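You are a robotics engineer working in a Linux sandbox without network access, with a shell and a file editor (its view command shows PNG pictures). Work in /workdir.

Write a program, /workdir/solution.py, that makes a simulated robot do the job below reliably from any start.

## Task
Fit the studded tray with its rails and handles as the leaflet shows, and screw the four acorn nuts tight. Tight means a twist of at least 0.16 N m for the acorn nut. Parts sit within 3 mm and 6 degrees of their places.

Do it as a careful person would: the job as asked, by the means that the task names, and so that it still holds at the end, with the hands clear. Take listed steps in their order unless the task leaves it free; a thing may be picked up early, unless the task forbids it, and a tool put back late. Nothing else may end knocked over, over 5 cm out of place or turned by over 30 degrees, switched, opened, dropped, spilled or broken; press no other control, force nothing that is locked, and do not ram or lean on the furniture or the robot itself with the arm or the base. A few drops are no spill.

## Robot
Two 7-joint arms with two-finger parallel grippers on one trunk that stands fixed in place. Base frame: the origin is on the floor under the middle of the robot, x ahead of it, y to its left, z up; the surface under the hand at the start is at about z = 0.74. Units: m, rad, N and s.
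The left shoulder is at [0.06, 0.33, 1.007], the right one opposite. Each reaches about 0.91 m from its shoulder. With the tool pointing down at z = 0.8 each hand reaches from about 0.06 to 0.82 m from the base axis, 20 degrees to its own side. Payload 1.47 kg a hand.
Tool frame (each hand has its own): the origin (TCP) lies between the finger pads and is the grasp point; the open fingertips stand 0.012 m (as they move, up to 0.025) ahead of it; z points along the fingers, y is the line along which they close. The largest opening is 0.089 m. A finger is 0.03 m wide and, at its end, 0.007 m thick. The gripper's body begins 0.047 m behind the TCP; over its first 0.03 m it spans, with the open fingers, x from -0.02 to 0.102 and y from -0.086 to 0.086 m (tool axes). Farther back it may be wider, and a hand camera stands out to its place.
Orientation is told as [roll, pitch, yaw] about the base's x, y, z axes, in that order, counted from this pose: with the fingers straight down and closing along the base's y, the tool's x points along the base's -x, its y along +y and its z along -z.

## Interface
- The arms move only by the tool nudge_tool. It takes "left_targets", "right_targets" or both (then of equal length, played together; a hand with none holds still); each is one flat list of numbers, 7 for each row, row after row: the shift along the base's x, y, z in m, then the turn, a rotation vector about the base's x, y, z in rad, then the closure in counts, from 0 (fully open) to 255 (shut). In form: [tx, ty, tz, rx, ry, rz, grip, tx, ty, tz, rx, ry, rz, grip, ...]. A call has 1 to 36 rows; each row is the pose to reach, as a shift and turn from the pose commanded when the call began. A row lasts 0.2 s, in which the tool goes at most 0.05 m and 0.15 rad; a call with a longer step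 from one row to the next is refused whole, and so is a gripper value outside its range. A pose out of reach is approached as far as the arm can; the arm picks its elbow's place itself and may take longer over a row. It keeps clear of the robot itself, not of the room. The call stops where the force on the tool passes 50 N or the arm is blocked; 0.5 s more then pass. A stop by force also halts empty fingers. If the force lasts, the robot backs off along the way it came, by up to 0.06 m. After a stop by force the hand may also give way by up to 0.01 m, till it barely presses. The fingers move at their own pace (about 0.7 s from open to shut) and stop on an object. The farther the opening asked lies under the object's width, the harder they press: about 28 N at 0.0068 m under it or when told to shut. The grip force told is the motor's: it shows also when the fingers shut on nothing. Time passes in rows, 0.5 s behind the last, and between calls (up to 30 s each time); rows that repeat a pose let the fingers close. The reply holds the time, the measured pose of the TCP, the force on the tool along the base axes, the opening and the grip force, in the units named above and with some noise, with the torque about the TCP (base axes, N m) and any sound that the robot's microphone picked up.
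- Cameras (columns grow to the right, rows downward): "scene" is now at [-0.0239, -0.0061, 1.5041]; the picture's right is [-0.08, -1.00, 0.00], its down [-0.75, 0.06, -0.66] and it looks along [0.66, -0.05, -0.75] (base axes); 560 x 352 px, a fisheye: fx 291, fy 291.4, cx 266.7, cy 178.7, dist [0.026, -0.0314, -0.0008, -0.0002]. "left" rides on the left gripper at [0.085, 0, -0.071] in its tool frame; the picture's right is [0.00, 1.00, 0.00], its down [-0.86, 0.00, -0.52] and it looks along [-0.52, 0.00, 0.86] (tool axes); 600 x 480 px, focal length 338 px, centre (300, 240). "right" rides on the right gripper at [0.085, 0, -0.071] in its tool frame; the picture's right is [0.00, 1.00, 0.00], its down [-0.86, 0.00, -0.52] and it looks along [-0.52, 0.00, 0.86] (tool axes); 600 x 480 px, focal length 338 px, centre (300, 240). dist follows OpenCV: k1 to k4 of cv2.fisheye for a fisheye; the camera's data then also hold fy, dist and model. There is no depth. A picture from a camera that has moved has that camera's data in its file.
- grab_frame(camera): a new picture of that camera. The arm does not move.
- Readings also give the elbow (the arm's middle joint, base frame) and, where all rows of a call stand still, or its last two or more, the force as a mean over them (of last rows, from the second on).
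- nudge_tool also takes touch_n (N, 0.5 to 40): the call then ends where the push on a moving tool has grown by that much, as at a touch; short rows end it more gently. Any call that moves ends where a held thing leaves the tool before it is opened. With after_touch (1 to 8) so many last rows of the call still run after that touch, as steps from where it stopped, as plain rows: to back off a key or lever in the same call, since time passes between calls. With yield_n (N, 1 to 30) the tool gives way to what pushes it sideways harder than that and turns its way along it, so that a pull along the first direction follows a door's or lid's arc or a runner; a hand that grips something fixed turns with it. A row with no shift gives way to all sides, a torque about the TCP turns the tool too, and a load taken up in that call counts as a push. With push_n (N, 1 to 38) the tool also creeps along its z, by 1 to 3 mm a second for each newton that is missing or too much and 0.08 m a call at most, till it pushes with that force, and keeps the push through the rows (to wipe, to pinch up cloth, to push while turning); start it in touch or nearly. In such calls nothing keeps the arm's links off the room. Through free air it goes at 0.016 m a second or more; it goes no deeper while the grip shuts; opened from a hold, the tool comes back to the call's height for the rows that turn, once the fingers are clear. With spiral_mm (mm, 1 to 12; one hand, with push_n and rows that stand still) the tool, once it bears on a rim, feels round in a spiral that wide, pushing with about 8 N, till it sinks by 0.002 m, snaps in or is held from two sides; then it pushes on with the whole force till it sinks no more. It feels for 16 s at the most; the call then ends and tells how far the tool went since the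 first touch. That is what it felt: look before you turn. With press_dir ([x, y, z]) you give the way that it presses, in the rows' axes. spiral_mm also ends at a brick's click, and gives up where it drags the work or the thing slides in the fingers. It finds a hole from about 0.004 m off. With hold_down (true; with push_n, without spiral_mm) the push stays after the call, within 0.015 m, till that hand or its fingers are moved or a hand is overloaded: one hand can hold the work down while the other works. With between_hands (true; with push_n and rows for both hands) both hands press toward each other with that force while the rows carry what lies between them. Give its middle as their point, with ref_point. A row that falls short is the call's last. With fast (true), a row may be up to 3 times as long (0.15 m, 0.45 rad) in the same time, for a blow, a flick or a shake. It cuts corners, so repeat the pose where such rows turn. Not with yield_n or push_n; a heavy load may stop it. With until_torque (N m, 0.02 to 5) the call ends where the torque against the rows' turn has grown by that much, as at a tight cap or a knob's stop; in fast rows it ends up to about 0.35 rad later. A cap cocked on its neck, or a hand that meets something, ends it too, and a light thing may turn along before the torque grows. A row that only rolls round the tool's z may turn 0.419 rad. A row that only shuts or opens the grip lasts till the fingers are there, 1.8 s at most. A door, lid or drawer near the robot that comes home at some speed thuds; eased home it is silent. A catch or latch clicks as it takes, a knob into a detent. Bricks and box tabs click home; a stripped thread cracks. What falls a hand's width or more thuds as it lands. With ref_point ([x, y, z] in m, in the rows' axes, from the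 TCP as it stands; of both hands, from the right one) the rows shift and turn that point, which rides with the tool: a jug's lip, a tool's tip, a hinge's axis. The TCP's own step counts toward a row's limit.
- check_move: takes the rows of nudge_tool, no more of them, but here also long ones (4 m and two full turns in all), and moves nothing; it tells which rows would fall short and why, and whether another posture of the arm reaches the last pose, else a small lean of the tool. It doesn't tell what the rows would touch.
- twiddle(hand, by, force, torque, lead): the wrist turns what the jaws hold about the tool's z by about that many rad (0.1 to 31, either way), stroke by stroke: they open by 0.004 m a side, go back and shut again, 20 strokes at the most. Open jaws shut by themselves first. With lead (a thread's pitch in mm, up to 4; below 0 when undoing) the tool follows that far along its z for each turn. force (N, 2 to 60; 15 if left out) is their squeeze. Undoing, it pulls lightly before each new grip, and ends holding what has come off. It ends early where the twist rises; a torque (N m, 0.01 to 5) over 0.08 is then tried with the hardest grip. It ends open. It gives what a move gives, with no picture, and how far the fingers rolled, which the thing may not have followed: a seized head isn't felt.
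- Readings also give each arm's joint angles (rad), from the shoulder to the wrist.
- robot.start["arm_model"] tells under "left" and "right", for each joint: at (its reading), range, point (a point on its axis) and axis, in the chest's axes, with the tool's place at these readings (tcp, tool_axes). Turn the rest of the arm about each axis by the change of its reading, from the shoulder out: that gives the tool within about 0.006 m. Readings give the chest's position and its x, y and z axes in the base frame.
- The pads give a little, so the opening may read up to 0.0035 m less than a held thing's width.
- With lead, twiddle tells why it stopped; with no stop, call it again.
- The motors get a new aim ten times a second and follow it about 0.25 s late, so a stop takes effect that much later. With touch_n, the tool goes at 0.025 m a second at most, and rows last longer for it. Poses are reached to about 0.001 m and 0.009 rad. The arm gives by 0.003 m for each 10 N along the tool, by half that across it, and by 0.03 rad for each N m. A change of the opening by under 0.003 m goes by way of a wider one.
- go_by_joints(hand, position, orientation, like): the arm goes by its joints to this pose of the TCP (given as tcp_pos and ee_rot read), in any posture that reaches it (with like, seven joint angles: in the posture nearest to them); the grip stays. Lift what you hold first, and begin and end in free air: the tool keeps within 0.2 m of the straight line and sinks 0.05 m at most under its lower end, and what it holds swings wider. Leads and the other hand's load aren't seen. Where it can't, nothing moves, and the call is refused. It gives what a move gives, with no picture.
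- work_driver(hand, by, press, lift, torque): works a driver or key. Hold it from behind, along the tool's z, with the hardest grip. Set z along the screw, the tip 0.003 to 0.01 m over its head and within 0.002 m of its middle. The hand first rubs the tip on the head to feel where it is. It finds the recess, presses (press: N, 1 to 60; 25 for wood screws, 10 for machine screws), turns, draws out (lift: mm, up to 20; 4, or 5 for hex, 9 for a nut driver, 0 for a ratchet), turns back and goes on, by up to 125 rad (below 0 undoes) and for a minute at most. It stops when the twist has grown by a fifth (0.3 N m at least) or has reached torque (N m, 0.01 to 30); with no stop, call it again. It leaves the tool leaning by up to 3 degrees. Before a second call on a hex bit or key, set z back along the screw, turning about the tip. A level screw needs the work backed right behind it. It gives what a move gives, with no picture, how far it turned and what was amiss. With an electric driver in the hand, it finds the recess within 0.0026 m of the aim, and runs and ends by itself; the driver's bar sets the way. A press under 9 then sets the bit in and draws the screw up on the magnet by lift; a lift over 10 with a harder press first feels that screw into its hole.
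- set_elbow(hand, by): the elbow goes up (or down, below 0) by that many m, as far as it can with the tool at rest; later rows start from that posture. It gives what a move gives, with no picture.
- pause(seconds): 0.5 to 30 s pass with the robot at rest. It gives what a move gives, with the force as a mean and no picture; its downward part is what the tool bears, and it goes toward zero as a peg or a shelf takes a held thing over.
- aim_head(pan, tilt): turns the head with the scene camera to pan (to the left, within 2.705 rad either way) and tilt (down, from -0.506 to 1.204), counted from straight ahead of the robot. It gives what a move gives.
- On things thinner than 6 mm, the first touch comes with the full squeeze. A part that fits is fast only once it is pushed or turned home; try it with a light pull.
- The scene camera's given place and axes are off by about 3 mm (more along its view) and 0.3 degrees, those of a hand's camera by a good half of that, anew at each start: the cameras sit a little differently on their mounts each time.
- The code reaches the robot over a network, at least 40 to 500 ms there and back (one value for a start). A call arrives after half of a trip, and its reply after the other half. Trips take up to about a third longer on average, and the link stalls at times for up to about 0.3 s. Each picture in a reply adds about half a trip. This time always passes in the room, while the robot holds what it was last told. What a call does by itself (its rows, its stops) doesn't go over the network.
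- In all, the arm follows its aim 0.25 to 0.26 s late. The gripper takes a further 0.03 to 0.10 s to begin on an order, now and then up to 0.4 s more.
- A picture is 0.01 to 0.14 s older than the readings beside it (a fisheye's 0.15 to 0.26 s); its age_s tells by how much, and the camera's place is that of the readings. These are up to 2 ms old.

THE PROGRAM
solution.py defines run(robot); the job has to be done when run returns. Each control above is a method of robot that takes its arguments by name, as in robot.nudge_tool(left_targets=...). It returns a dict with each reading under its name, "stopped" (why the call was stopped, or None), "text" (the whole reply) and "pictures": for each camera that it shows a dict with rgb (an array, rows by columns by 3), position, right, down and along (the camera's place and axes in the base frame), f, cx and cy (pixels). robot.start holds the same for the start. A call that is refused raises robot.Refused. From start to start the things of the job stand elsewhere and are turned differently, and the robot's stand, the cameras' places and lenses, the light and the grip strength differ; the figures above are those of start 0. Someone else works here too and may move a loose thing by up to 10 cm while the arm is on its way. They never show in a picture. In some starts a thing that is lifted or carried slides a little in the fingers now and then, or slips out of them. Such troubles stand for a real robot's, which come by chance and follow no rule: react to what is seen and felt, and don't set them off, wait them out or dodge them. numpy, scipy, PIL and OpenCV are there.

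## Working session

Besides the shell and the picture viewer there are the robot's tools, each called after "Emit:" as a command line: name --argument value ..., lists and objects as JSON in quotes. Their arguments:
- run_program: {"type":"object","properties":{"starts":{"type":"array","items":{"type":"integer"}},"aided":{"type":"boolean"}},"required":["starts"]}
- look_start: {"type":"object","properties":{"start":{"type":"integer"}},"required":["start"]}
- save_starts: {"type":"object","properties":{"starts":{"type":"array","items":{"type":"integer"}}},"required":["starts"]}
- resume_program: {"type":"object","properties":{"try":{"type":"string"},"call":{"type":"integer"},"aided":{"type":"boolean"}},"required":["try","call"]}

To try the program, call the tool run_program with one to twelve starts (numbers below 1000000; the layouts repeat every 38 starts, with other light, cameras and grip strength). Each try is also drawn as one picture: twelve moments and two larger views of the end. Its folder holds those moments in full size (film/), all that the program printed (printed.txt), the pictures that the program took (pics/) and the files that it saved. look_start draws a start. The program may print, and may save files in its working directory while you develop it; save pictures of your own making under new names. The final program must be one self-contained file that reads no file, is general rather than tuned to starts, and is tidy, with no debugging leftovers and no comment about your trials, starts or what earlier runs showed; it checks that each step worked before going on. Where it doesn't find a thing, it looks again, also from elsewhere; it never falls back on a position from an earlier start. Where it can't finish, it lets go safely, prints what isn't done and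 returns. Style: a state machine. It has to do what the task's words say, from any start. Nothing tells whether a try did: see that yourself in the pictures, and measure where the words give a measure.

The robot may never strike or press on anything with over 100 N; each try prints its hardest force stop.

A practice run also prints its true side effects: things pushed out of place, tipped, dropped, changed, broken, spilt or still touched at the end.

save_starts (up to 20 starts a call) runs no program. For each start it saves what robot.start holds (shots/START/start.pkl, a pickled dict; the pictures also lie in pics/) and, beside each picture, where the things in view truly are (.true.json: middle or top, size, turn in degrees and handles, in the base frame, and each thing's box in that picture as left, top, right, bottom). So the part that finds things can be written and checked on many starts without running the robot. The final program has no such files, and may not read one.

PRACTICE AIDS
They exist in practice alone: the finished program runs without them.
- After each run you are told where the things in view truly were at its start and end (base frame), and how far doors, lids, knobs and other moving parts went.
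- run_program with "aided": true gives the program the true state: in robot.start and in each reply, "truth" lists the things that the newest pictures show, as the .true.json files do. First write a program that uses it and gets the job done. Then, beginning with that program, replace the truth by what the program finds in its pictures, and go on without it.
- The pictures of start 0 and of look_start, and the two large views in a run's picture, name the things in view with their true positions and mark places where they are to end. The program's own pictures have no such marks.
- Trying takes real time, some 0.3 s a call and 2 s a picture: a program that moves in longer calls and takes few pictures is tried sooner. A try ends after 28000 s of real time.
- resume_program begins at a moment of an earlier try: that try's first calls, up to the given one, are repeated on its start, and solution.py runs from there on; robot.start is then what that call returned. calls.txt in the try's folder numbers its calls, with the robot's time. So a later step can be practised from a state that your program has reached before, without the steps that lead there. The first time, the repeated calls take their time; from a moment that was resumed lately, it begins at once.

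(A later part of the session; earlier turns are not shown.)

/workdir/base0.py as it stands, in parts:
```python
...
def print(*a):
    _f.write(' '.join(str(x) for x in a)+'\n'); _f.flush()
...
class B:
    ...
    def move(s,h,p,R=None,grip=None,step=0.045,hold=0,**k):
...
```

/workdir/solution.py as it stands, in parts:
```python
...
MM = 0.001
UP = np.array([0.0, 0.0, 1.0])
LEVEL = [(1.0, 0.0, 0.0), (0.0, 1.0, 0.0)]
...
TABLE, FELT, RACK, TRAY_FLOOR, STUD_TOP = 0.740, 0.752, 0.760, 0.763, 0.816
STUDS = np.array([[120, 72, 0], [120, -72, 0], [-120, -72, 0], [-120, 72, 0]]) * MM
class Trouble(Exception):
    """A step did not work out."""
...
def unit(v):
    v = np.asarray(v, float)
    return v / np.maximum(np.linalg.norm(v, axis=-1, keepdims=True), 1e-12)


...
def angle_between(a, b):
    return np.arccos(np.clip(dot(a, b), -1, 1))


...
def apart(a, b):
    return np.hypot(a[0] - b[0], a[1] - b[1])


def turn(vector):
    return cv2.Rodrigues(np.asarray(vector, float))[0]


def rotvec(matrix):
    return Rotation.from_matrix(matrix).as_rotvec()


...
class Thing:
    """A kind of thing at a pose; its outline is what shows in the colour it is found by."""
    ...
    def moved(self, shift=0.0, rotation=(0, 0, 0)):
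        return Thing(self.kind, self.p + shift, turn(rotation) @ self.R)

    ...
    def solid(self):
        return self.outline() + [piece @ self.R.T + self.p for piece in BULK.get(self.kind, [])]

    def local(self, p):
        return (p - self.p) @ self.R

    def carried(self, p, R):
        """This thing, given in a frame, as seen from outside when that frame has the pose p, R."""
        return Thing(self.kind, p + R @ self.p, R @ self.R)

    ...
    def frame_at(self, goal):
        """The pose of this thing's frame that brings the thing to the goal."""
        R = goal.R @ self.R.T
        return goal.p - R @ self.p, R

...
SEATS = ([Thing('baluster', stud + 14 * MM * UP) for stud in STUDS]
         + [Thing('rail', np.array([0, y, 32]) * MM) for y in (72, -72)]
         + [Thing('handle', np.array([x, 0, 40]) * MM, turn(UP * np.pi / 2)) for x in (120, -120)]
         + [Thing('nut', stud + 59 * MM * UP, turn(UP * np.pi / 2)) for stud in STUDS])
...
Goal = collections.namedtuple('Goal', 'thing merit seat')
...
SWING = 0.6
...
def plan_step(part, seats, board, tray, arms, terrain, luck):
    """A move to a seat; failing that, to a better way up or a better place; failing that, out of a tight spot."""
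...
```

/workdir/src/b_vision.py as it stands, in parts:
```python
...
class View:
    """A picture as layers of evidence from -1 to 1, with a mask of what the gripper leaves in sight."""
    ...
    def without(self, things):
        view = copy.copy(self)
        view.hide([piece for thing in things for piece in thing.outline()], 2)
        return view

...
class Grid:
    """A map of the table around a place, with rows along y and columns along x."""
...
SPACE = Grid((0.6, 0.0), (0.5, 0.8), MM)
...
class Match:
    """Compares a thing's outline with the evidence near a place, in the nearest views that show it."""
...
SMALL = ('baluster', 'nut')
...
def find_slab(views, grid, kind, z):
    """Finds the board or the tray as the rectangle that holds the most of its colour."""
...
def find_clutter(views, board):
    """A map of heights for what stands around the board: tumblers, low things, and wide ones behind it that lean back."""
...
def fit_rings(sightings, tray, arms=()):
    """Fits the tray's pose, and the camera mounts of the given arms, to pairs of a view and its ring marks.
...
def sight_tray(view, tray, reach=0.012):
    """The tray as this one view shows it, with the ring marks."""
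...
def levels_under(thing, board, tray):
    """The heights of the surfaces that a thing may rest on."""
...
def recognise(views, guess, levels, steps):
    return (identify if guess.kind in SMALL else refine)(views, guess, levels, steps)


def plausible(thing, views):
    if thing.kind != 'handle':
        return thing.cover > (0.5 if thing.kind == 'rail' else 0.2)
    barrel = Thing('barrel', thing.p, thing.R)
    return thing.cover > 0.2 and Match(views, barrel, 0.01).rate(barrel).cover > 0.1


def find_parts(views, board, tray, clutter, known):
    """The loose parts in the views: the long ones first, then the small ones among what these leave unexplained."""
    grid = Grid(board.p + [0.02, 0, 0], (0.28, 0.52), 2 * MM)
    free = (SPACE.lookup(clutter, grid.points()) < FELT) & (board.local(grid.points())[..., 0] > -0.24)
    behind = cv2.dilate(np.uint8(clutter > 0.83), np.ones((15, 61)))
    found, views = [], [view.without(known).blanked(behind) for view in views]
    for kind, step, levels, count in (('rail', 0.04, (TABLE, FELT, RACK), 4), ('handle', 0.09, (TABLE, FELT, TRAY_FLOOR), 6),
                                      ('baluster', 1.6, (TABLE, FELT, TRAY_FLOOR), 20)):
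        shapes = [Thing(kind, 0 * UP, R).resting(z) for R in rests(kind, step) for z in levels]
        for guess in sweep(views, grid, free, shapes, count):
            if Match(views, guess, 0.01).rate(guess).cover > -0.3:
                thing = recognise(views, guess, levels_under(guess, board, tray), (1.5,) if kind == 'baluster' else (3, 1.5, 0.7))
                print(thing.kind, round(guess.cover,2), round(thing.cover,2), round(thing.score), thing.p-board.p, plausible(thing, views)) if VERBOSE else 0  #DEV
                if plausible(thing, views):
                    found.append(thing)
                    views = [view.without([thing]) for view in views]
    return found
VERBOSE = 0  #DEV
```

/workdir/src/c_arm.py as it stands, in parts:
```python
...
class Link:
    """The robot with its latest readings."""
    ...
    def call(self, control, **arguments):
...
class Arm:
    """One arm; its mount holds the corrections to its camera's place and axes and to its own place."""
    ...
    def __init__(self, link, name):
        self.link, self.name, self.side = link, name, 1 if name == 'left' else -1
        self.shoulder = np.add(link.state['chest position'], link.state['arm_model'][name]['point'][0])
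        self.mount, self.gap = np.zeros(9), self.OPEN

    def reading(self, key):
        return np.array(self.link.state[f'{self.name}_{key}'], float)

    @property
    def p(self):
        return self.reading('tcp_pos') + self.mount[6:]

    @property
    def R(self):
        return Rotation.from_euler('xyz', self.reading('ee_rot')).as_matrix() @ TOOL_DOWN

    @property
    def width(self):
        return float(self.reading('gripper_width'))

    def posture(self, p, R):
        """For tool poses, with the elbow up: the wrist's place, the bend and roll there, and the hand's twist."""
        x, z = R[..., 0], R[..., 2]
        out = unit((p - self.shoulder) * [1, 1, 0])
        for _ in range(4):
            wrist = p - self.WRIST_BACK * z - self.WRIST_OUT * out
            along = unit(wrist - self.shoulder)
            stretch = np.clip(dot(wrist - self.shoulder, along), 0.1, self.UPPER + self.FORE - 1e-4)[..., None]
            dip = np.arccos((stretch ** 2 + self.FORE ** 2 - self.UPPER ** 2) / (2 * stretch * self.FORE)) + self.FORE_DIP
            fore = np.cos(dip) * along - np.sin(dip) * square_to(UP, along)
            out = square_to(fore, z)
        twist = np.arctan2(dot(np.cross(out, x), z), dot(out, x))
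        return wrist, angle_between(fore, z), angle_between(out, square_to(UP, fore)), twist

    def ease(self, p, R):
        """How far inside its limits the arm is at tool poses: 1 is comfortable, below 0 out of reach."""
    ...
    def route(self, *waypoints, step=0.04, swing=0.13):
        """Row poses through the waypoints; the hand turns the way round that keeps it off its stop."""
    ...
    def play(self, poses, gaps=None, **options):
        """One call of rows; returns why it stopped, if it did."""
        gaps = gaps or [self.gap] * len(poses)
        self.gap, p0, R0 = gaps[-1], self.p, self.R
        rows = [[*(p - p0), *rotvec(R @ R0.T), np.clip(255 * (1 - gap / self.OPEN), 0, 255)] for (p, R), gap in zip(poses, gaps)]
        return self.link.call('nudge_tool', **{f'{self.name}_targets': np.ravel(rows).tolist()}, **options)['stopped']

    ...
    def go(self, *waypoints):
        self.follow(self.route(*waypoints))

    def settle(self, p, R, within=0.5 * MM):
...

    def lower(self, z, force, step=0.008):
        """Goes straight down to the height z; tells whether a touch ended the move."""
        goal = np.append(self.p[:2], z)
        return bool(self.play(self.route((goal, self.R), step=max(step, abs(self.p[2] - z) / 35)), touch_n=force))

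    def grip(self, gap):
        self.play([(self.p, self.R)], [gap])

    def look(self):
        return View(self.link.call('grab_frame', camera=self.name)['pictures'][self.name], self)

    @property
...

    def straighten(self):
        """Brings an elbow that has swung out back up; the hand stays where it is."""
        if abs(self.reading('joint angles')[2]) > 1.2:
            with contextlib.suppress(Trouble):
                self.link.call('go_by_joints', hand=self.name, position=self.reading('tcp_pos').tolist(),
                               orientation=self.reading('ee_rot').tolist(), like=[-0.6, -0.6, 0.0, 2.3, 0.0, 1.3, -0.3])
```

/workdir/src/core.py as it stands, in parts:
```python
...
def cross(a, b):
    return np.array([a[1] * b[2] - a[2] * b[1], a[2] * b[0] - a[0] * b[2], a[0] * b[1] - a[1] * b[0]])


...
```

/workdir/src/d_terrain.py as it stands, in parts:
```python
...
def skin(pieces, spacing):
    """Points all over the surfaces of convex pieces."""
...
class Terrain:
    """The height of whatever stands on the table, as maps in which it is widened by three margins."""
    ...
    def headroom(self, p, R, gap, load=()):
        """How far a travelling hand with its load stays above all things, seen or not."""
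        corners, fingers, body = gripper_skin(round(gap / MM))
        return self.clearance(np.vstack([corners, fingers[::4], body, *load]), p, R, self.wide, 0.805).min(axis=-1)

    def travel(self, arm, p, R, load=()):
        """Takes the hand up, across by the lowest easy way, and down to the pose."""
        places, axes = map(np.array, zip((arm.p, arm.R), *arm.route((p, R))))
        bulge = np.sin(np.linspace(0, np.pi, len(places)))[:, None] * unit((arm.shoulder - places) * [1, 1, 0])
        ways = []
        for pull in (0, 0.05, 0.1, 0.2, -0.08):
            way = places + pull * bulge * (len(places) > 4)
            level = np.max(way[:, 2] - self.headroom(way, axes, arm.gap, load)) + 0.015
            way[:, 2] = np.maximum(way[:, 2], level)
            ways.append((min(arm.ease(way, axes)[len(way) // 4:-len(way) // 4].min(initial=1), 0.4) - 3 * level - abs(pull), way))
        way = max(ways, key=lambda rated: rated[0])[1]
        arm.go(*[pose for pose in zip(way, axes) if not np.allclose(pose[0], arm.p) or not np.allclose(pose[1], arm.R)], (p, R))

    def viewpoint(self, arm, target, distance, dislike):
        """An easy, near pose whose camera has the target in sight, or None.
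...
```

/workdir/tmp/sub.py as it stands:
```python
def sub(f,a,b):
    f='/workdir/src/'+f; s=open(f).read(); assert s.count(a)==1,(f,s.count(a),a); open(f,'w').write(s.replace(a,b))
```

```bash
cd /workdir && export OMP_NUM_THREADS=1 && cat > src/f_job.py <<'EOF'


# ---------------------------------------------------------------- the job

SURVEY = [(0.3, (0, 0.4)), (0.25, (0.4, 0)), (0.2, (0, 0)), (0.25, (-0.45, 0)), (0.25, (0, -0.45)), (0, (0, 0.2))]
HEAD_POSES = [(0.0, 0.95), (0.3, 0.8), (-0.3, 1.1)]
NUDGES = np.array([(0, 0), (1.5, 0), (-1.5, 0), (0, 1.5), (0, -1.5), (3, 0), (-3, 0)]) * MM
TIGHT = 0.24
BACK_OFF = 0.025


class Job:
    """A state machine: each state is a method that does one step, checks it and returns the next state."""

    def __init__(self, robot):
        self.link = Link(robot)
        self.arms = [Arm(self.link, 'left'), Arm(self.link, 'right')]
        self.board = self.tray = self.part = self.plan = self.held = None
        self.clutter = np.full(SPACE.size[::-1], TABLE, np.float32)
        self.loose, self.views, self.filled = [], [], []
        self.surveys, self.setbacks, self.calibrated, self.stale = 0, collections.Counter(), False, True

    def run(self):
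        state = self.choose
        while state:
            note('==', state.__name__, self.link.state['clock'], self.arm.name)  #DEV
            try:
                state = state()
            except Trouble as trouble:
                print(f'{state.__name__}: {trouble}')
                note('!!!!', state.__name__, trouble)  #DEV
                self.setbacks[self.due] += 1
                state = self.finish if state == self.recover else self.recover
            dump(self)  #DEV

    # ------------------------------------------------------------ what is known

    @property
    def arm(self):
        return self.arms[0]

    @property
    def due(self):
        """The kind of part that the leaflet asks for next."""
        return next((seat.kind for k, seat in enumerate(SEATS) if k not in self.filled), None)

    def seated(self, seats):
        return [SEATS[k].carried(self.tray.p, self.tray.R) for k in seats]

    def terrain(self):
        things = [thing for thing in (self.board, self.tray) if thing] + self.seated(self.filled)
        return Terrain(self.clutter, things + self.loose)

    def plan_for(self, part):
        seats = [k for k, seat in enumerate(SEATS) if seat.kind == part.kind == self.due and k not in self.filled]
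        return plan_step(part, seats, self.board, self.tray, self.arms, self.terrain(), 0.01 + 0.15 * self.setbacks[self.due])

    def whole_terrain(self):
        self.loose.append(self.part)
        terrain = self.terrain()
        self.loose.pop()
        return terrain

    # ------------------------------------------------------------ moves that several states share

    def park(self, arm):
        self.terrain().travel(arm, *arm.parking)

    def use(self, arm):
        if arm is not self.arm:
            self.park(self.arm)
            self.arms.reverse()

    def withdraw(self):
        """Backs the open fingers away along themselves, then rises above everything."""
        arm = self.arm
        back = arm.p - BACK_OFF * arm.R[:, 2]
        rise = max(0.005 - self.terrain().headroom(back, arm.R, arm.OPEN), 0.005)
        arm.go((back, arm.R), (back + rise * UP, arm.R))

    def see(self, terrain, target, distance, dislike):
        """A list with a view of the target, empty if the hand has no place to see it from."""
        self.arm.gap = self.arm.OPEN
        pose = terrain.viewpoint(self.arm, target, distance, dislike)
        if pose is None:
            return []
        terrain.travel(self.arm, *pose)
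        return [self.arm.look()]

    def see_around(self, terrain, targets, distance, slant):
        """Views of the targets, each from another side."""
        views, sides = [], []

        def dislike(back, _):
            nearest = np.min([angle_between(back, side) for side in sides + [-UP]], axis=0)
            return 50 * abs(angle_between(back, UP) - slant) + 80 * np.maximum(1.4 * slant - nearest, 0)

        for target in targets:
            views += self.see(terrain, target, distance, dislike)
            sides += [unit(view.position - target) for view in views[-1:]]
        return views

    def track_tray(self, views):
        """Checks the tray's pose in the views, and takes it anew from more views if it has shifted."""
        for more in (0, 3):
            targets = [self.tray.p + 0.04 * (-1) ** k * self.tray.R[:, 0] for k in range(more)]
            views = views + self.see_around(self.terrain(), targets, 0.23, 0.3)
            sightings = [(view, *sight_tray(view.without(self.seated(self.filled)), self.tray)) for view in views]
            sightings = [sighting for sighting in sightings if sighting[1].score >= 15]
            if sightings:
                tray = fit_rings([(view, marks) for view, _, marks in sightings], sightings[0][1])
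                shift = np.linalg.norm(self.tray.local(STUDS @ tray.R.T + tray.p) - STUDS, axis=1).max()
                note('  tray', more, len(sightings), tray.score, tray.cover, 'shift %.2f' % (shift / MM), error(tray))  #DEV
                if tray.score >= 30 and tray.cover >= 6 and (more or shift < 0.6 * MM):
                    self.tray = tray if more else self.tray
                    return
        self.stale = True
        raise Trouble('the tray is not where it was')

    # ------------------------------------------------------------ states

    def choose(self):
        """Takes up the next part that is due."""
        if not self.due or self.setbacks[self.due] > 12:
            return self.finish
        self.part = next((part for part in self.loose if part.kind == self.due), None)
        if self.stale or not self.part:
            self.part = None
            return self.survey
        self.loose.remove(self.part)
        plan = self.plan_for(self.part)
        self.use(plan.arm if plan else max(self.arms, key=lambda arm: arm.side * self.part.p[1]))
        return self.inspect

    def survey(self):
        """Finds the board, the tray, the things around them and the loose parts; each survey looks from other places."""
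        self.surveys += 1
        for arm in self.arms:
            self.park(arm)
        pan, tilt = HEAD_POSES[(self.surveys - 1) % len(HEAD_POSES)]
        self.link.call('aim_head', pan=pan, tilt=tilt)
        scene = View(self.link.call('grab_frame', camera='scene')['pictures']['scene'])
        board = find_slab([scene], Grid((0.6, 0), (0.45, 0.7), 5 * MM), 'board', FELT)
        note('  board', board.cover, board.p)  #DEV
        if board.cover < 0.15:
            raise Trouble('the board is not in sight')
        views, sightings, terrain = [], [], self.terrain()
        for arm in list(self.arms):
            self.use(arm)
            for y, (ahead, aside) in SURVEY:
                wish = turn(UP * (self.surveys - 1)) @ unit([ahead, aside * arm.side, 1])
                views += self.see(terrain, board.p + [0, y * arm.side, 0], 0.38, lambda back, _: 100 * angle_between(back, wish))
            tray = find_slab(views, Grid(board.p, (0.24, 0.4), 4 * MM), 'tray', TRAY_FLOOR)
            if self.tray and tray.R[:, 0] @ self.tray.R[:, 0] < 0:
                tray = tray.moved(0, np.pi * UP)
            for k, wish in enumerate(() if self.calibrated else np.linspace(-2, 2, 6) * arm.side):
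                for view in self.see(terrain, tray.p + 0.05 * (-1) ** k * tray.R[:, 0], 0.23, lambda back, twist:
                                     30 * abs(twist - wish) + 30 * abs(angle_between(back, UP) - 0.44 * (k % 3 == 1))):
                    sightings.append((view, sight_tray(view, tray)[1]))
        if not self.calibrated:
            tray = fit_rings(sightings, tray, self.arms)
            note('  calibrated', tray.score, sum(len(marks) for _, marks in sightings), error(tray), *[arm.mount * 1000 for arm in self.arms])  #DEV
            if tray.score < max(200, 0.8 * sum(len(marks) for _, marks in sightings)):
                for arm in self.arms:
                    arm.mount = np.zeros(9)
                raise Trouble('the cameras do not agree on the tray')
            for view in views:
                view.place(view.arm.mount)
        self.tray, self.calibrated = tray, True
        self.board = Match(views, board, 0.02, len(views)).fit(board, LEVEL, [UP], (4, 2, 1, 0.5))
        self.board.R = self.board.R @ turn(UP * np.pi * (self.board.R[0, 0] < 0))
        self.clutter = find_clutter(views, self.board)
        self.loose = find_parts(views, self.board, self.tray, self.clutter, self.seated(self.filled))
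        self.loose.sort(key=lambda part: (part.cover < 0.3, -round(part.tilt), part.p[0] if part.kind == 'rail' else -part.p[1]))
        for part in self.loose: note('  found', part.kind, round(np.degrees(part.tilt)), '%.2f' % part.cover, part.p, error(part))  #DEV
        keep('survey', views)  #DEV
        if not sightings:
            self.track_tray([])
        self.stale = False
        if not any(part.kind == self.due for part in self.loose):
            raise Trouble(f'no loose {self.due} is in sight')
        return self.choose

    def inspect(self):
        """Looks at the part from close by, to tell what it is and just how it lies."""
        guess = self.part
        reach = {'rail': 0.07, 'handle': 0.03}.get(guess.kind, 0)
        targets = [guess.p + k * reach * guess.R[:, 0] for k in (1, 0, -1)]
        views = self.see_around(self.whole_terrain(), targets, 0.2, 0.7 if guess.kind in SMALL else 0.45)
        self.views = [view.without(self.loose + self.seated(self.filled)) for view in views]
        part = recognise(self.views, guess, levels_under(guess, self.board, self.tray), (1.5, 0.7, 0.3))
        note('  seen', part.kind, round(np.degrees(part.tilt)), '%.2f' % part.cover, part.p, error(part), 'moved %.1f' % (apart(part.p, guess.p) / MM), len(views))  #DEV
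        keep('inspect', views, part=(part.kind, part.p, part.R))  #DEV
        if len(views) < 2 or part.cover < 0.35 or not plausible(part, self.views):
            self.part, self.stale = None, guess.cover > 0.3
            raise Trouble(f'the {guess.kind} is not where it was')
        self.part = part
        if part.kind != self.due or apart(part.p, guess.p) > 0.015:
            self.loose.insert(0, part)
            raise Trouble(f'the {guess.kind} needs another look')
        self.plan = self.plan_for(part)
        if not self.plan:
            raise Trouble(f'no hand can get at the {part.kind}')
        note('  plan', self.plan.arm.name, '%.2f' % self.plan.merit, 'gap', self.plan.gap, 'lean', np.array(self.plan.grip.lean), 'held', self.plan.grip.held.p / MM, 'seat', self.plan.goal.seat, self.plan.goal.thing.p, round(np.degrees(self.plan.goal.thing.tilt)))  #DEV
        return self.pick

    def pick(self):
        """Takes a last look from above the part, goes down round it and grips it."""
        plan, terrain = self.plan, self.whole_terrain()
        self.use(plan.arm)
        arm, (p, R) = plan.arm, plan.grip.held.frame_at(plan.source)
        back = p - BACK_OFF * R[:, 2]
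        terrain.travel(arm, back + max(0.005 - terrain.headroom(back, R, arm.OPEN), 0.01) * UP, R)
        view = arm.look().without(self.loose + self.seated(self.filled))
        keep('hover', [view], part=(self.part.kind, self.part.p, self.part.R))  #DEV
        now = Match([view], self.part, 0.015).fit(self.part, LEVEL, [], (2, 1, 0.5))
        note('  hover %.2f' % now.cover, (now.p - self.part.p) @ R / MM, 'pose', arm.reading('joint angles'), 'ease %.2f' % arm.ease(p, R))  #DEV
        if now.cover < 0.2 or apart(now.p, self.part.p) > 3 * MM:
            raise Trouble(f'the {self.part.kind} has moved')
        arm.grip(plan.gap)
        for place in back, p:
            if arm.creep(place, R, 3) and np.linalg.norm(arm.p - p) > 3 * MM:
                raise Trouble('something is in the way of the fingers')
            arm.settle(place, R, 0.8 * MM)
        shift = (p - arm.p) @ arm.R * [1, 0, 1]
        arm.grip(max(plan.grip.width - 0.011, 0))
        note('  gripped', arm.width, 'shift', shift / MM, arm.reading('contact_force'))  #DEV
        if abs(arm.width - plan.grip.width) > 1 * MM + 0.13 * plan.grip.width:
            raise Trouble(f'the fingers did not get the {self.part.kind}')
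        self.held, self.part = plan.grip.held.moved(shift), None
        return self.carry

    def carry(self):
        """Brings the part to just above its goal."""
        arm, goal = self.arm, self.plan.goal
        p, R = self.held.frame_at(goal.thing)
        rise = 0.012 if goal.seat is None else STUD_TOP + 0.008 - goal.thing.foot
        self.terrain().travel(arm, p + rise * UP, R, [skin(self.held.solid(), 8 * MM)])
        view = arm.look()  #DEV
        keep('held', [view], part=(self.held.kind, self.held.p, self.held.R))  #DEV
        log_held(self, view)  #DEV
        if not arm.holding:
            raise Trouble(f'the {self.held.kind} has left the fingers')
        return self.set_down if goal.seat is None else self.start_nut if self.held.kind == 'nut' else self.slide_on

    def set_down(self):
        """Lowers the part till it touches the felt, and lets go."""
        arm, goal = self.arm, self.plan.goal.thing
        arm.lower(self.held.frame_at(goal)[0][2] - 0.008, 2.5)
        part = self.held.carried(arm.p, arm.R)
        note('  set down', (part.p - goal.p) / MM)  #DEV
        self.let_go()
        self.loose.insert(0, part if part.tilt > 0.5 or part.kind not in SMALL else Thing(part.kind, part.p))
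        self.setbacks[self.due] += 0.5
        self.withdraw()
        return self.choose

    def let_go(self):
        self.arm.grip(self.plan.gap)
        self.held = None

    def feel_for_studs(self, p, R, depth):
        """Lowers the part toward the hand's pose p, trying a little to the side while it lands on top of a stud."""
        arm = self.arm
        top = p[2] + STUD_TOP - self.held.carried(p, R).foot
        along = unit(np.cross(R[:, 1], UP))
        for ahead, aside in NUDGES:
            arm.settle(np.append(p[:2], top + 0.005) + ahead * along + aside * np.cross(UP, along), R)
            start = arm.p  #DEV
            touched = arm.lower(p[2] - 0.004, 3, 2.5 * MM)
            note('  feel', ahead, aside, 'off', (start - p)[:2] / MM, (arm.p - p)[:2] / MM, 'depth %.1f' % ((top - arm.p[2]) / MM), 'left %.1f' % ((arm.p[2] - p[2]) / MM), touched)  #DEV
            if top - arm.p[2] > depth:
                return touched
            arm.go((arm.p + 0.005 * UP, R))
        raise Trouble(f'the {self.held.kind} does not find its stud')

    def slide_on(self):
        """Slides a baluster, rail or handle down its studs and lets it go there."""
        arm, goal = self.arm, self.plan.goal
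        p, R = self.held.frame_at(goal.thing)
        touched = self.feel_for_studs(p, R, 4 * MM)
        for _ in range(5):
            if arm.p[2] - p[2] > 2 * MM:
                touched = arm.lower(p[2] - 0.004, 4, 2.5 * MM)
                note('  on', 'left %.1f' % ((arm.p[2] - p[2]) / MM), touched)  #DEV
        if self.held.kind == 'baluster':
            home = self.held.carried(arm.p, arm.R).foot < STUD_TOP - 0.015
        else:
            home = touched and arm.p[2] - p[2] < 3 * MM
        if not home:
            raise Trouble(f'the {self.held.kind} does not come to rest on its seat')
        self.let_go()
        return self.confirm

    def stroke_pose(self, swing, drop=0.0):
        """The hand's pose on the nut, turned about the stud from the middle of a stroke."""
        nut = self.plan.goal.thing.moved(-drop * UP, swing * UP)
        return self.plan.grip.held.frame_at(nut)

    def start_nut(self):
        """Seats the nut on the tip of its stud."""
        p, R = self.held.frame_at(self.plan.goal.thing.moved(6.5 * MM * UP, SWING * UP))
        if not self.feel_for_studs(p, R, 1.3 * MM):
            raise Trouble('the nut does not meet its stud')
        self.arm.play([(self.arm.p, self.arm.R)] * 2, push_n=4)
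        note('  nut foot %.4f' % self.held.carried(self.arm.p, self.arm.R).foot)  #DEV
        self.held = None
        return self.screw

    def screw(self):
        """Turns the nut stroke by stroke, between the legs' reach, till it stops the wrist twice running."""
        arm, stud = self.arm, self.plan.goal.thing.p
        shut, stops = arm.gap, 0
        rows = 3 if arm.R[2, 2] < -0.999 else 9
        for stroke in range(60):
            p, R = arm.p, arm.R
            turns = [turn(-2 * SWING * s * UP) for s in np.arange(1, rows + 1) / rows]
            stopped = arm.play([(stud + T @ (p - stud) - 0.2 * MM * UP, T @ R) for T in turns], until_torque=TIGHT)
            turned = np.linalg.norm(rotvec(arm.R @ R.T))
            note('  stroke', stroke, '%.2f' % turned, arm.p, arm.reading('contact_force'), arm.reading('wrist_torque'), arm.width) if stroke % 6 == 0 or stopped else 0  #DEV
            if stopped and 'torque' not in stopped:
                raise Trouble(f'the stroke was stopped: {stopped}')
            stops = stops + 1 if stopped else 0
            if stops >= 2 and turned < SWING:
                arm.grip(0.031)
                return self.confirm
            start = -rotvec(arm.R @ self.stroke_pose(SWING)[1].T)[2]
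            way = [self.stroke_pose(SWING - start * s, min(0.3 * stroke - 7.5, -0.5) * MM) for s in np.arange(rows - 1, -1, -1) / rows]
            arm.play([(arm.p, arm.R)] + way + way[-1:], [0.031] * (rows + 1) + [shut])
            if not arm.holding:
                raise Trouble('the nut is no longer on its stud')
        raise Trouble('the nut does not get tight')

    def confirm(self):
        """Looks whether the part sits on its seat and the tray is still in place."""
        seat = self.plan.goal.seat
        self.filled.append(seat)
        self.withdraw()
        thing, = self.seated([seat])
        views = self.see_around(self.terrain(), [(thing.p + self.tray.p) / 2] * 2, 0.23, 0.45)
        self.track_tray(views)
        thing, = self.seated([seat])
        match = Match(views, thing, 0.015)
        fit = match.fit(thing, LEVEL + [UP], [], (2, 1, 0.5))
        note('  confirm', thing.kind, seat, '%.2f %.2f' % (thing.cover, fit.cover), (fit.p - thing.p) / MM, error(thing))  #DEV
        keep('confirm', views, part=(thing.kind, thing.p, thing.R))  #DEV
        if thing.cover < 0.2:
            self.filled.remove(seat)
            self.stale = True
            raise Trouble(f'the {thing.kind} is not on its seat')
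        return self.choose

    def recover(self):
        """Puts down what the hand still holds, or else frees the hand, and starts over with the part that is due."""
        arm = self.arm
        if self.held and arm.holding:
            if self.plan.goal.thing is self.plan.source:
                arm.lower(TABLE + 0.02, 2.5)
            else:
                self.plan = self.plan._replace(goal=Goal(self.plan.source, 0, None))
                return self.carry
        if self.part and self.part not in self.loose:
            self.loose.append(self.part)
        self.stale |= bool(self.held)
        self.part = self.held = None
        if arm.gap < arm.OPEN:
            arm.grip(arm.width + 8 * MM)
            self.withdraw()
        return self.choose

    def finish(self):
        """Takes the hands away and tells what is left to do."""
        for arm in self.arms:
            with contextlib.suppress(Trouble):
                self.park(arm)
        missing = collections.Counter(seat.kind for k, seat in enumerate(SEATS) if k not in self.filled)
        print('Not fitted: ' + ', '.join(f'{count} x {kind}' for kind, count in missing.items()) if missing else 'The tray is done.')


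def run(robot):
    Job(robot).run()
EOF
python - <<'EOF'
exec(open('tmp/sub.py').read())
sub('c_arm.py','''    def lower(self, z, force, step=0.008):
        """Goes straight down to the height z; tells whether a touch ended the move."""
        goal = np.append(self.p[:2], z)
        return bool(self.play(self.route((goal, self.R), step=max(step, abs(self.p[2] - z) / 35)), touch_n=force))
''','''    def creep(self, p, R, force, step=0.005):
        """Goes straight to a pose, slowly; tells whether a touch ended the move."""
        return bool(self.play(self.route((p, R), step=max(step, np.linalg.norm(p - self.p) / 35)), touch_n=force))

    def lower(self, z, force, step=0.004):
        return self.creep(np.append(self.p[:2], z), self.R, force, step)
''')
s=open('src/c_arm.py').read(); i=s.index('    def straighten')
s=s[:i]+'''    def raise_elbow(self):
        """Brings an elbow that has swung aside back up; the hand stays where it is."""
        for _ in range(2):
            if abs(self.reading('joint angles')[2]) > 0.6:
                self.link.call('set_elbow', hand=self.name, by=0.2)
'''
open('src/c_arm.py','w').write(s)
sub('c_arm.py','''    def posture(self''','''    @property
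    def holding(self):
        return self.width > self.gap + 4 * MM

    def posture(self''')
sub('d_terrain.py','''        places, axes = map(np.array''','''        if np.linalg.norm(p - arm.p) + np.linalg.norm(R - arm.R) > 0.03 and self.headroom(arm.p, arm.R, arm.gap, load) > 0:
            arm.raise_elbow()
        places, axes = map(np.array''')
EOF
cat > src/dev.py <<'EOF'


import pickle, time  #DEV
np.set_printoptions(precision=4, suppress=True, linewidth=200)  #DEV
LOG = open('log.txt', 'w')  #DEV
def note(*a): LOG.write(' '.join(('%.4f' % x) if isinstance(x, float) else str(x) for x in a) + '\n'); LOG.flush()  #DEV
COUNT = [0]; TRUTH = [[]]; KEPT = [0]  #DEV
NAMES = {'baluster': 'brass baluster', 'nut': 'acorn nut', 'rail': 'side rail', 'handle': 'arched handle', 'tray': 'studded tray'}  #DEV
def trace(link, control, arguments, reply):  #DEV
    COUNT[0] += 1  #DEV
    if 'truth' in reply: TRUTH[0] = reply['truth']  #DEV
    extra = {a: b for a, b in reply.items() if not a.startswith(('left_', 'right_', 'chest', 'head', 'stopped in', 'left joints', 'right joints')) and a not in ('text', 'clock', 'truth', 'pictures', 'stopped')}  #DEV
    if control == 'grab_frame': return  #DEV
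    h = 'left' if 'left_targets' in arguments or arguments.get('hand') == 'left' else 'right'  #DEV
    if control == 'set_elbow': extra = {}  #DEV
    if extra or reply['stopped'] or 'push_n' in arguments:  #DEV
        note('   #%d' % COUNT[0], control[:5], reply['clock'], h[0], reply[h + '_tcp_pos'], 'F', reply[h + '_contact_force'], 'T', reply[h + '_wrist_torque'], 'w', reply[h + '_gripper_width'], (reply['stopped'] or '').replace('the force on the tool changed by as much as was asked', 'touch')[:70], ('EXTRA ' + str(extra)[:200]) if extra else '', reply[h + '_joint angles'] if extra else '')  #DEV
def pack(view, **more):  #DEV
    pic = dict(view.picture); pic['rgb'] = cv2.imencode('.jpg', pic['rgb'], [cv2.IMWRITE_JPEG_QUALITY, 98, cv2.IMWRITE_JPEG_SAMPLING_FACTOR, cv2.IMWRITE_JPEG_SAMPLING_FACTOR_444])[1]  #DEV
    return dict(pic=pic, hand=view.arm.name, truth=view.truth, mount=view.arm.mount.copy(), read=view.read, **more)  #DEV
def keep(tag, views, **more):  #DEV
    KEPT[0] += 1; note('  kept %03d_%s' % (KEPT[0], tag), 'call', COUNT[0])  #DEV
    pickle.dump([pack(v, tag=tag, **more) for v in views], open('%03d_%s.pkl' % (KEPT[0], tag), 'wb'))  #DEV
def true_one(thing):  #DEV
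    c = thing.p + thing.R[:, 2] * 0.021 * (thing.kind in ('handle', 'tray'))  #DEV
    T = [t for t in TRUTH[0] if t['name'] == NAMES[thing.kind]]  #DEV
    return c, min(T, key=lambda t: np.linalg.norm(c - t['centre']), default=None)  #DEV
def error(thing):  #DEV
    c, t = true_one(thing)  #DEV
    return 'err %.1f %.1f %.1f tilt %d' % (*((c - t['centre']) / MM), t['tilt']) if t else ''  #DEV
def log_held(job, view):  #DEV
    arm = job.arm; thing = job.held.carried(arm.p, arm.R); m = Match([view], thing, 0.015)  #DEV
    across = unit(np.cross(arm.R[:, 1], m.ray)); fit = m.fit(thing, [across, arm.R[:, 1]], [], (2, 1, 0.5, 0.25)); c, t = true_one(thing)  #DEV
    note('  held %.2f %.2f' % (thing.cover, fit.cover), 'fit', (fit.p - thing.p) @ arm.R / MM, 'true', ((t['centre'] - c) @ arm.R / MM, t['tilt']) if t else '', arm.width, arm.reading('contact_force'), arm.reading('joint angles'))  #DEV
def dump(job):  #DEV
    flat = lambda t: t and (t.kind, t.p, t.R, t.cover)  #DEV
    STATES.append(dict(call=COUNT[0], board=flat(job.board), tray=flat(job.tray), loose=[flat(t) for t in job.loose], part=flat(job.part), filled=list(job.filled), arms=[(a.name, a.mount.copy()) for a in job.arms]))  #DEV
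    pickle.dump((STATES, cv2.imencode('.png', np.uint8(np.clip((job.clutter - TABLE) * 500 + 0.5, 0, 255)))[1]), open('states.pkl', 'wb'))  #DEV
STATES = []  #DEV
EOF
python - <<'EOF'
exec(open('/workdir/tmp/sub.py').read())
sub('c_arm.py','''        return View(self.link.call('grab_frame', camera=self.name)['pictures'][self.name], self)
''','''        view = View(self.link.call('grab_frame', camera=self.name)['pictures'][self.name], self)  #DEV
        view.truth, view.read = TRUTH[0], {k: v for k, v in self.link.state.items() if k.startswith(('left_', 'right_', 'clock'))}  #DEV
        return view  #DEV
        return View(self.link.call('grab_frame', camera=self.name)['pictures'][self.name], self)
''')
sub('b_vision.py','''                print(thing.kind, round(guess.cover,2), round(thing.cover,2), round(thing.score), thing.p-board.p, plausible(thing, views)) if VERBOSE else 0  #DEV
''','')
sub('b_vision.py','VERBOSE = 0  #DEV\n','')
EOF
cat > build.sh <<'EOF'
#!/bin/bash
# ./build.sh dev : with logging;  ./build.sh : final
cd /workdir
if [ "$1" = dev ]; then cat src/[a-z]_*.py src/dev.py $2 > solution.py; else cat src/[a-z]_*.py | grep -v '#DEV$' > solution.py; fi
python -m py_compile solution.py && wc -l solution.py
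EOF
chmod +x build.sh; ./build.sh dev; python -m pyflakes solution.py 2>&1 | head; df -h /workdir | tail -1; du -sh runs
```

```text
1394 solution.py
python3.13: No module named pyflakes
/dev/vda        252G  2.3G   79G   3% /
709M	runs
```

```bash
cd /workdir && python - <<'EOF'
exec(open('/workdir/tmp/sub.py').read())
s=open('src/f_job.py').read()
i=s.index('    def stroke_pose'); j=s.index('    def start_nut'); s=s[:i]+s[j:]
i=s.index('    def screw(self)'); j=s.index('    def confirm')
s=s[:i]+'''    def screw(self):
        """Turns the nut in strokes that stay clear of the handle's leg, till it stops the wrist twice running."""
        arm, stops = self.arm, 0
        tight, middle = self.plan.grip.held.frame_at(self.plan.goal.thing)
        shut, rows = arm.gap, 3 if middle[2, 2] < -0.999 else 9

        def stroke_to(swing, z):
            p, R = arm.p, arm.R
            axis, angle = p + R @ self.plan.grip.held.p, swing - rotvec(R @ middle.T)[2]
            turns = [turn(angle * s * UP) for s in np.arange(1, rows + 1) / rows]
            return [(axis + T @ (p - axis) + (z - p[2]) * UP, T @ R) for T in turns]

        for stroke in range(60):
            stopped = arm.play(stroke_to(-SWING, arm.p[2] - 0.2 * MM), until_torque=TIGHT)
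            swing = rotvec(arm.R @ middle.T)[2]
            note('  stroke', stroke, '%.2f' % swing, arm.p, arm.reading('contact_force'), arm.reading('wrist_torque'), arm.width) if stroke % 6 == 0 or stopped else 0  #DEV
            if stopped and 'torque' not in stopped:
                raise Trouble(f'the stroke was stopped: {stopped}')
            stops = stops + 1 if stopped else 0
            if stops >= 2 and swing > -SWING / 2:
                arm.grip(0.031)
                return self.confirm
            back = stroke_to(SWING, tight[2] + max(7.5 - 0.3 * stroke, 0.5) * MM)
            arm.play([(arm.p, arm.R)] + back + back[-1:], [0.031] * (rows + 1) + [shut])
            if not arm.holding:
                raise Trouble('the nut is no longer on its stud')
        raise Trouble('the nut does not get tight')

'''+s[j:]
open('src/f_job.py','w').write(s)
sub('f_job.py',"            self.part, self.stale = None, guess.cover > 0.3\n","            self.part, self.stale = None, len(self.loose) + len(self.filled) < len(SEATS)\n")
EOF
./build.sh dev
```

```text
1393 solution.py
```

Emit:
run_program --starts '[13,0,30]' --aided true

```text
start 13: the program ran to its end; ended at 1123 s after 645 calls; force stops 1, the hardest at 50 N; side effects: none; picture: runs/017_start13/film.png
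truly, at the start (base frame, m): studded tray middle [0.485, 0.073, 0.784], turned -89.0 degrees; brass baluster middle [0.356, 0.432, 0.754], turned 52.0 degrees; brass baluster middle [0.377, 0.295, 0.766], turned -146.0 degrees; brass baluster middle [0.364, 0.365, 0.766], turned -45.0 degrees; brass baluster middle [0.458, 0.411, 0.754], turned 102.0 degrees; side rail middle [0.633, 0.074, 0.764], turned -89.0 degrees; arched handle middle [0.506, 0.262, 0.777], turned -4.0 degrees; side rail middle [0.677, 0.075, 0.764], turned -89.0 degrees; arched handle middle [0.351, -0.076, 0.777], turned -95.0 degrees; acorn nut middle [0.566, -0.225, 0.767], turned -180.0 degrees; acorn nut middle [0.651, -0.127, 0.767], turned 136.0 degrees; acorn nut middle [0.453, -0.265, 0.755], turned -71.0 degrees; acorn nut middle [0.419, -0.202, 0.767], turned -153.0 degrees; tumbler middle [0.575, -0.282, 0.769], turned -90.0 degrees; green work board middle [0.515, 0.073, 0.75], turned -89.0 degrees; tumbler middle [0.656, -0.282, 0.769], turned -90.0 degrees
truly, at the end (base frame, m): studded tray middle [0.485, 0.072, 0.784], turned -89.0 degrees; brass baluster middle [0.556, 0.193, 0.777], turned -116.0 degrees; brass baluster middle [0.412, 0.191, 0.777], turned -120.0 degrees; side rail middle [0.557, 0.074, 0.795], turned -89.0 degrees; arched handle middle [0.486, -0.049, 0.824], turned 1.0 degrees; side rail middle [0.413, 0.071, 0.795], turned 91.0 degrees; arched handle middle [0.483, 0.192, 0.824], turned 1.0 degrees; acorn nut middle [0.412, 0.192, 0.823], turned -68.0 degrees; acorn nut middle [0.414, -0.048, 0.828], turned -53.0 degrees; acorn nut middle [0.441, -0.026, 0.778], turned -158.0 degrees; acorn nut middle [0.558, -0.047, 0.827], turned 169.0 degrees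; brown carton left bottom flap middle [0.388, -0.59, 0.748], turned to 0.0 degrees (shut 90.0, open 0.0); brown carton front bottom flap middle [0.384, -0.62, 0.742], turned to 0.0 degrees (shut 90.0, open 0.0); brown carton left wall middle [0.465, -0.59, 0.748], turned to 2.0 degrees (shut 90.0, open 0.0); brown carton left top flap middle [0.542, -0.59, 0.748], turned to 0.0 degrees (shut 90.0, open 0.0); tumbler middle [0.575, -0.444, 0.769], turned -90.0 degrees
truly, parts that move: brown carton left bottom flap turns from 90 (shut) to 0 (open) degrees: 0 at the start, 0 to 0 on the way, 0 at the end; brown carton front bottom flap turns from 90 (shut) to 0 (open) degrees: 0 at the start, 0 to 0 on the way, 0 at the end; brown carton left wall turns from 90 (shut) to 0 (open) degrees: 2 at the start, 2 to 2 on the way, 2 at the end; brown carton left top flap turns from 90 (shut) to 0 (open) degrees: 0 at the start, 0 to 0 on the way, 0 at the end
screw: nudge_tool was refused: row 2 steps farther than a row can; nothing moved
screw: nudge_tool was refused: row 2 steps farther than a row can; nothing moved
screw: nudge_tool was refused: row 2 steps farther than a row can; nothing moved
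start_nut: the right arm cannot hold its pose
inspect: no hand can get at the nut
inspect: no hand can get at the nut
inspect: no hand can get at the nut
inspect: no hand can get at the nut
inspect: no hand can get at the nut
inspect: no hand can get at the nut
inspect: no hand can get at the nut
inspect: no hand can get at the nut
inspect: no hand can get at the nut
Not fitted: 4 x nut

start 0: the program ran to its end; ended at 838 s after 530 calls; force stops 0; side effects: none; picture: runs/017_start0/film.png
truly, at the start (base frame, m): studded tray middle [0.585, -0.02, 0.784], turned -90.0 degrees; brass baluster middle [0.415, 0.029, 0.754], turned 59.0 degrees; brass baluster middle [0.74, 0.19, 0.766], turned 104.0 degrees; brass baluster middle [0.759, 0.154, 0.766], turned -145.0 degrees; brass baluster middle [0.42, 0.28, 0.754], turned 98.0 degrees; side rail middle [0.733, -0.02, 0.764], turned -90.0 degrees; arched handle middle [0.493, 0.29, 0.772], turned 68.0 degrees; side rail middle [0.777, -0.02, 0.764], turned -90.0 degrees; arched handle middle [0.585, -0.21, 0.777], turned 0.0 degrees; acorn nut middle [0.448, -0.138, 0.767], turned 87.0 degrees; acorn nut middle [0.752, -0.213, 0.767], turned -120.0 degrees; acorn nut middle [0.484, -0.291, 0.767], turned -94.0 degrees; acorn nut middle [0.598, -0.277, 0.767], turned -61.0 degrees; green work board middle [0.615, -0.02, 0.75], turned -90.0 degrees; tumbler middle [0.675, -0.382, 0.769], turned -90.0 degrees
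truly, at the end (base frame, m): studded tray middle [0.585, -0.02, 0.784], turned -90.0 degrees; brass baluster middle [0.514, -0.14, 0.777], turned 58.0 degrees; brass baluster middle [0.514, 0.1, 0.777], turned 51.0 degrees; brass baluster middle [0.658, 0.1, 0.777], turned -179.0 degrees; side rail middle [0.658, -0.02, 0.795], turned -90.0 degrees; arched handle middle [0.493, 0.29, 0.772], turned 68.0 degrees; side rail middle [0.808, -0.022, 0.749], turned -90.0 degrees; arched handle middle [0.585, -0.21, 0.777], turned 0.0 degrees; acorn nut middle [0.448, -0.138, 0.767], turned 87.0 degrees; acorn nut middle [0.752, -0.213, 0.767], turned -120.0 degrees; acorn nut middle [0.484, -0.291, 0.767], turned -94.0 degrees; acorn nut middle [0.598, -0.277, 0.767], turned -61.0 degrees; brown carton left bottom flap middle [0.488, -0.69, 0.748], turned to 0.0 degrees (shut 90.0, open 0.0); wing nut middle [0.453, 0.725, 0.753], turned -90.0 degrees; brown carton front bottom flap middle [0.484, -0.72, 0.742], turned to 0.0 degrees (shut 90.0, open 0.0); brown carton left wall middle [0.565, -0.69, 0.748], turned to 2.0 degrees (shut 90.0, open 0.0)
truly, parts that move: brown carton left bottom flap turns from 90 (shut) to 0 (open) degrees: 0 at the start, 0 to 0 on the way, 0 at the end; brown carton front bottom flap turns from 90 (shut) to 0 (open) degrees: 0 at the start, 0 to 0 on the way, 0 at the end; brown carton left wall turns from 90 (shut) to 0 (open) degrees: 2 at the start, 2 to 2 on the way, 2 at the end
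slide_on: the rail does not find its stud
slide_on: the rail does not come to rest on its seat
inspect: the rail is not where it was
inspect: no hand can get at the rail
inspect: no hand can get at the rail
inspect: no hand can get at the rail
inspect: no hand can get at the rail
inspect: no hand can get at the rail
inspect: no hand can get at the rail
inspect: no hand can get at the rail
inspect: no hand can get at the rail
inspect: no hand can get at the rail
Not fitted: 1 x rail, 2 x handle, 4 x nut

start 30: the program ran to its end; ended at 1340 s after 827 calls; force stops 0; side effects: none; picture: runs/017_start30/film.png
truly, at the start (base frame, m): studded tray middle [0.535, 0.08, 0.784], turned -90.0 degrees; brass baluster middle [0.365, 0.306, 0.749], turned -90.0 degrees; brass baluster middle [0.661, 0.323, 0.766], turned -7.0 degrees; brass baluster middle [0.432, 0.263, 0.766], turned -166.0 degrees; brass baluster middle [0.357, 0.343, 0.754], turned 39.0 degrees; side rail middle [0.683, 0.08, 0.764], turned -90.0 degrees; arched handle middle [0.401, 0.086, 0.777], turned -90.0 degrees; side rail middle [0.727, 0.08, 0.764], turned -90.0 degrees; arched handle middle [0.45, -0.125, 0.777], turned -8.0 degrees; acorn nut middle [0.401, -0.196, 0.767], turned -25.0 degrees; acorn nut middle [0.518, -0.272, 0.752], turned 8.0 degrees; acorn nut middle [0.67, -0.084, 0.767], turned 24.0 degrees; acorn nut middle [0.715, -0.198, 0.767], turned 50.0 degrees; green work board middle [0.565, 0.08, 0.75], turned -90.0 degrees; tumbler middle [0.625, -0.282, 0.769], turned -90.0 degrees; tumbler middle [0.625, -0.363, 0.769], turned -90.0 degrees
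truly, at the end (base frame, m): studded tray middle [0.533, 0.081, 0.784], turned -91.0 degrees; brass baluster middle [0.46, -0.037, 0.777], turned 143.0 degrees; side rail middle [0.46, 0.082, 0.795], turned -91.0 degrees; arched handle middle [0.531, -0.038, 0.824], turned 179.0 degrees; side rail middle [0.605, 0.081, 0.795], turned -91.0 degrees; arched handle middle [0.535, 0.202, 0.824], turned 179.0 degrees; acorn nut middle [0.401, -0.196, 0.767], turned -25.0 degrees; acorn nut middle [0.459, -0.038, 0.828], turned -43.0 degrees; acorn nut middle [0.52, -0.163, 0.764], turned -149.0 degrees; acorn nut middle [0.715, -0.198, 0.767], turned 50.0 degrees; brown carton left bottom flap middle [0.438, -0.59, 0.748], turned to 0.0 degrees (shut 90.0, open 0.0); brown carton front bottom flap middle [0.434, -0.62, 0.742], turned to 0.0 degrees (shut 90.0, open 0.0); brown carton left wall middle [0.515, -0.59, 0.748], turned to 2.0 degrees (shut 90.0, open 0.0); brown carton back bottom flap middle [0.434, -0.76, 0.751], turned to 0.0 degrees (shut 90.0, open 0.0); brown carton left top flap middle [0.593, -0.59, 0.748], turned to 0.0 degrees (shut 90.0, open 0.0); tumbler middle [0.625, -0.444, 0.769], turned -90.0 degrees
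truly, parts that move: brown carton left bottom flap turns from 90 (shut) to 0 (open) degrees: 0 at the start, 0 to 0 on the way, 0 at the end; brown carton front bottom flap turns from 90 (shut) to 0 (open) degrees: 0 at the start, 0 to 0 on the way, 0 at the end; brown carton left wall turns from 90 (shut) to 0 (open) degrees: 2 at the start, 2 to 2 on the way, 2 at the end; brown carton back bottom flap turns from 90 (shut) to 0 (open) degrees: 0 at the start, 0 to 0 on the way, 0 at the end; brown carton left top flap turns from 90 (shut) to 0 (open) degrees: 0 at the start, 0 to 0 on the way, 0 at the end
slide_on: the handle does not come to rest on its seat
inspect: the handle is not where it was
pick: the fingers did not get the handle
slide_on: the handle does not come to rest on its seat
inspect: the nut is not where it was
screw: nudge_tool was refused: row 2 steps farther than a row can; nothing moved
start_nut: the right arm cannot hold its pose
inspect: the nut needs another look
start_nut: the nut does not find its stud
inspect: the nut needs another look
carry: the right arm fell short
carry: nudge_tool was refused: targets must be a list of 7 to 252 entries
Not fitted: 4 x nut
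```

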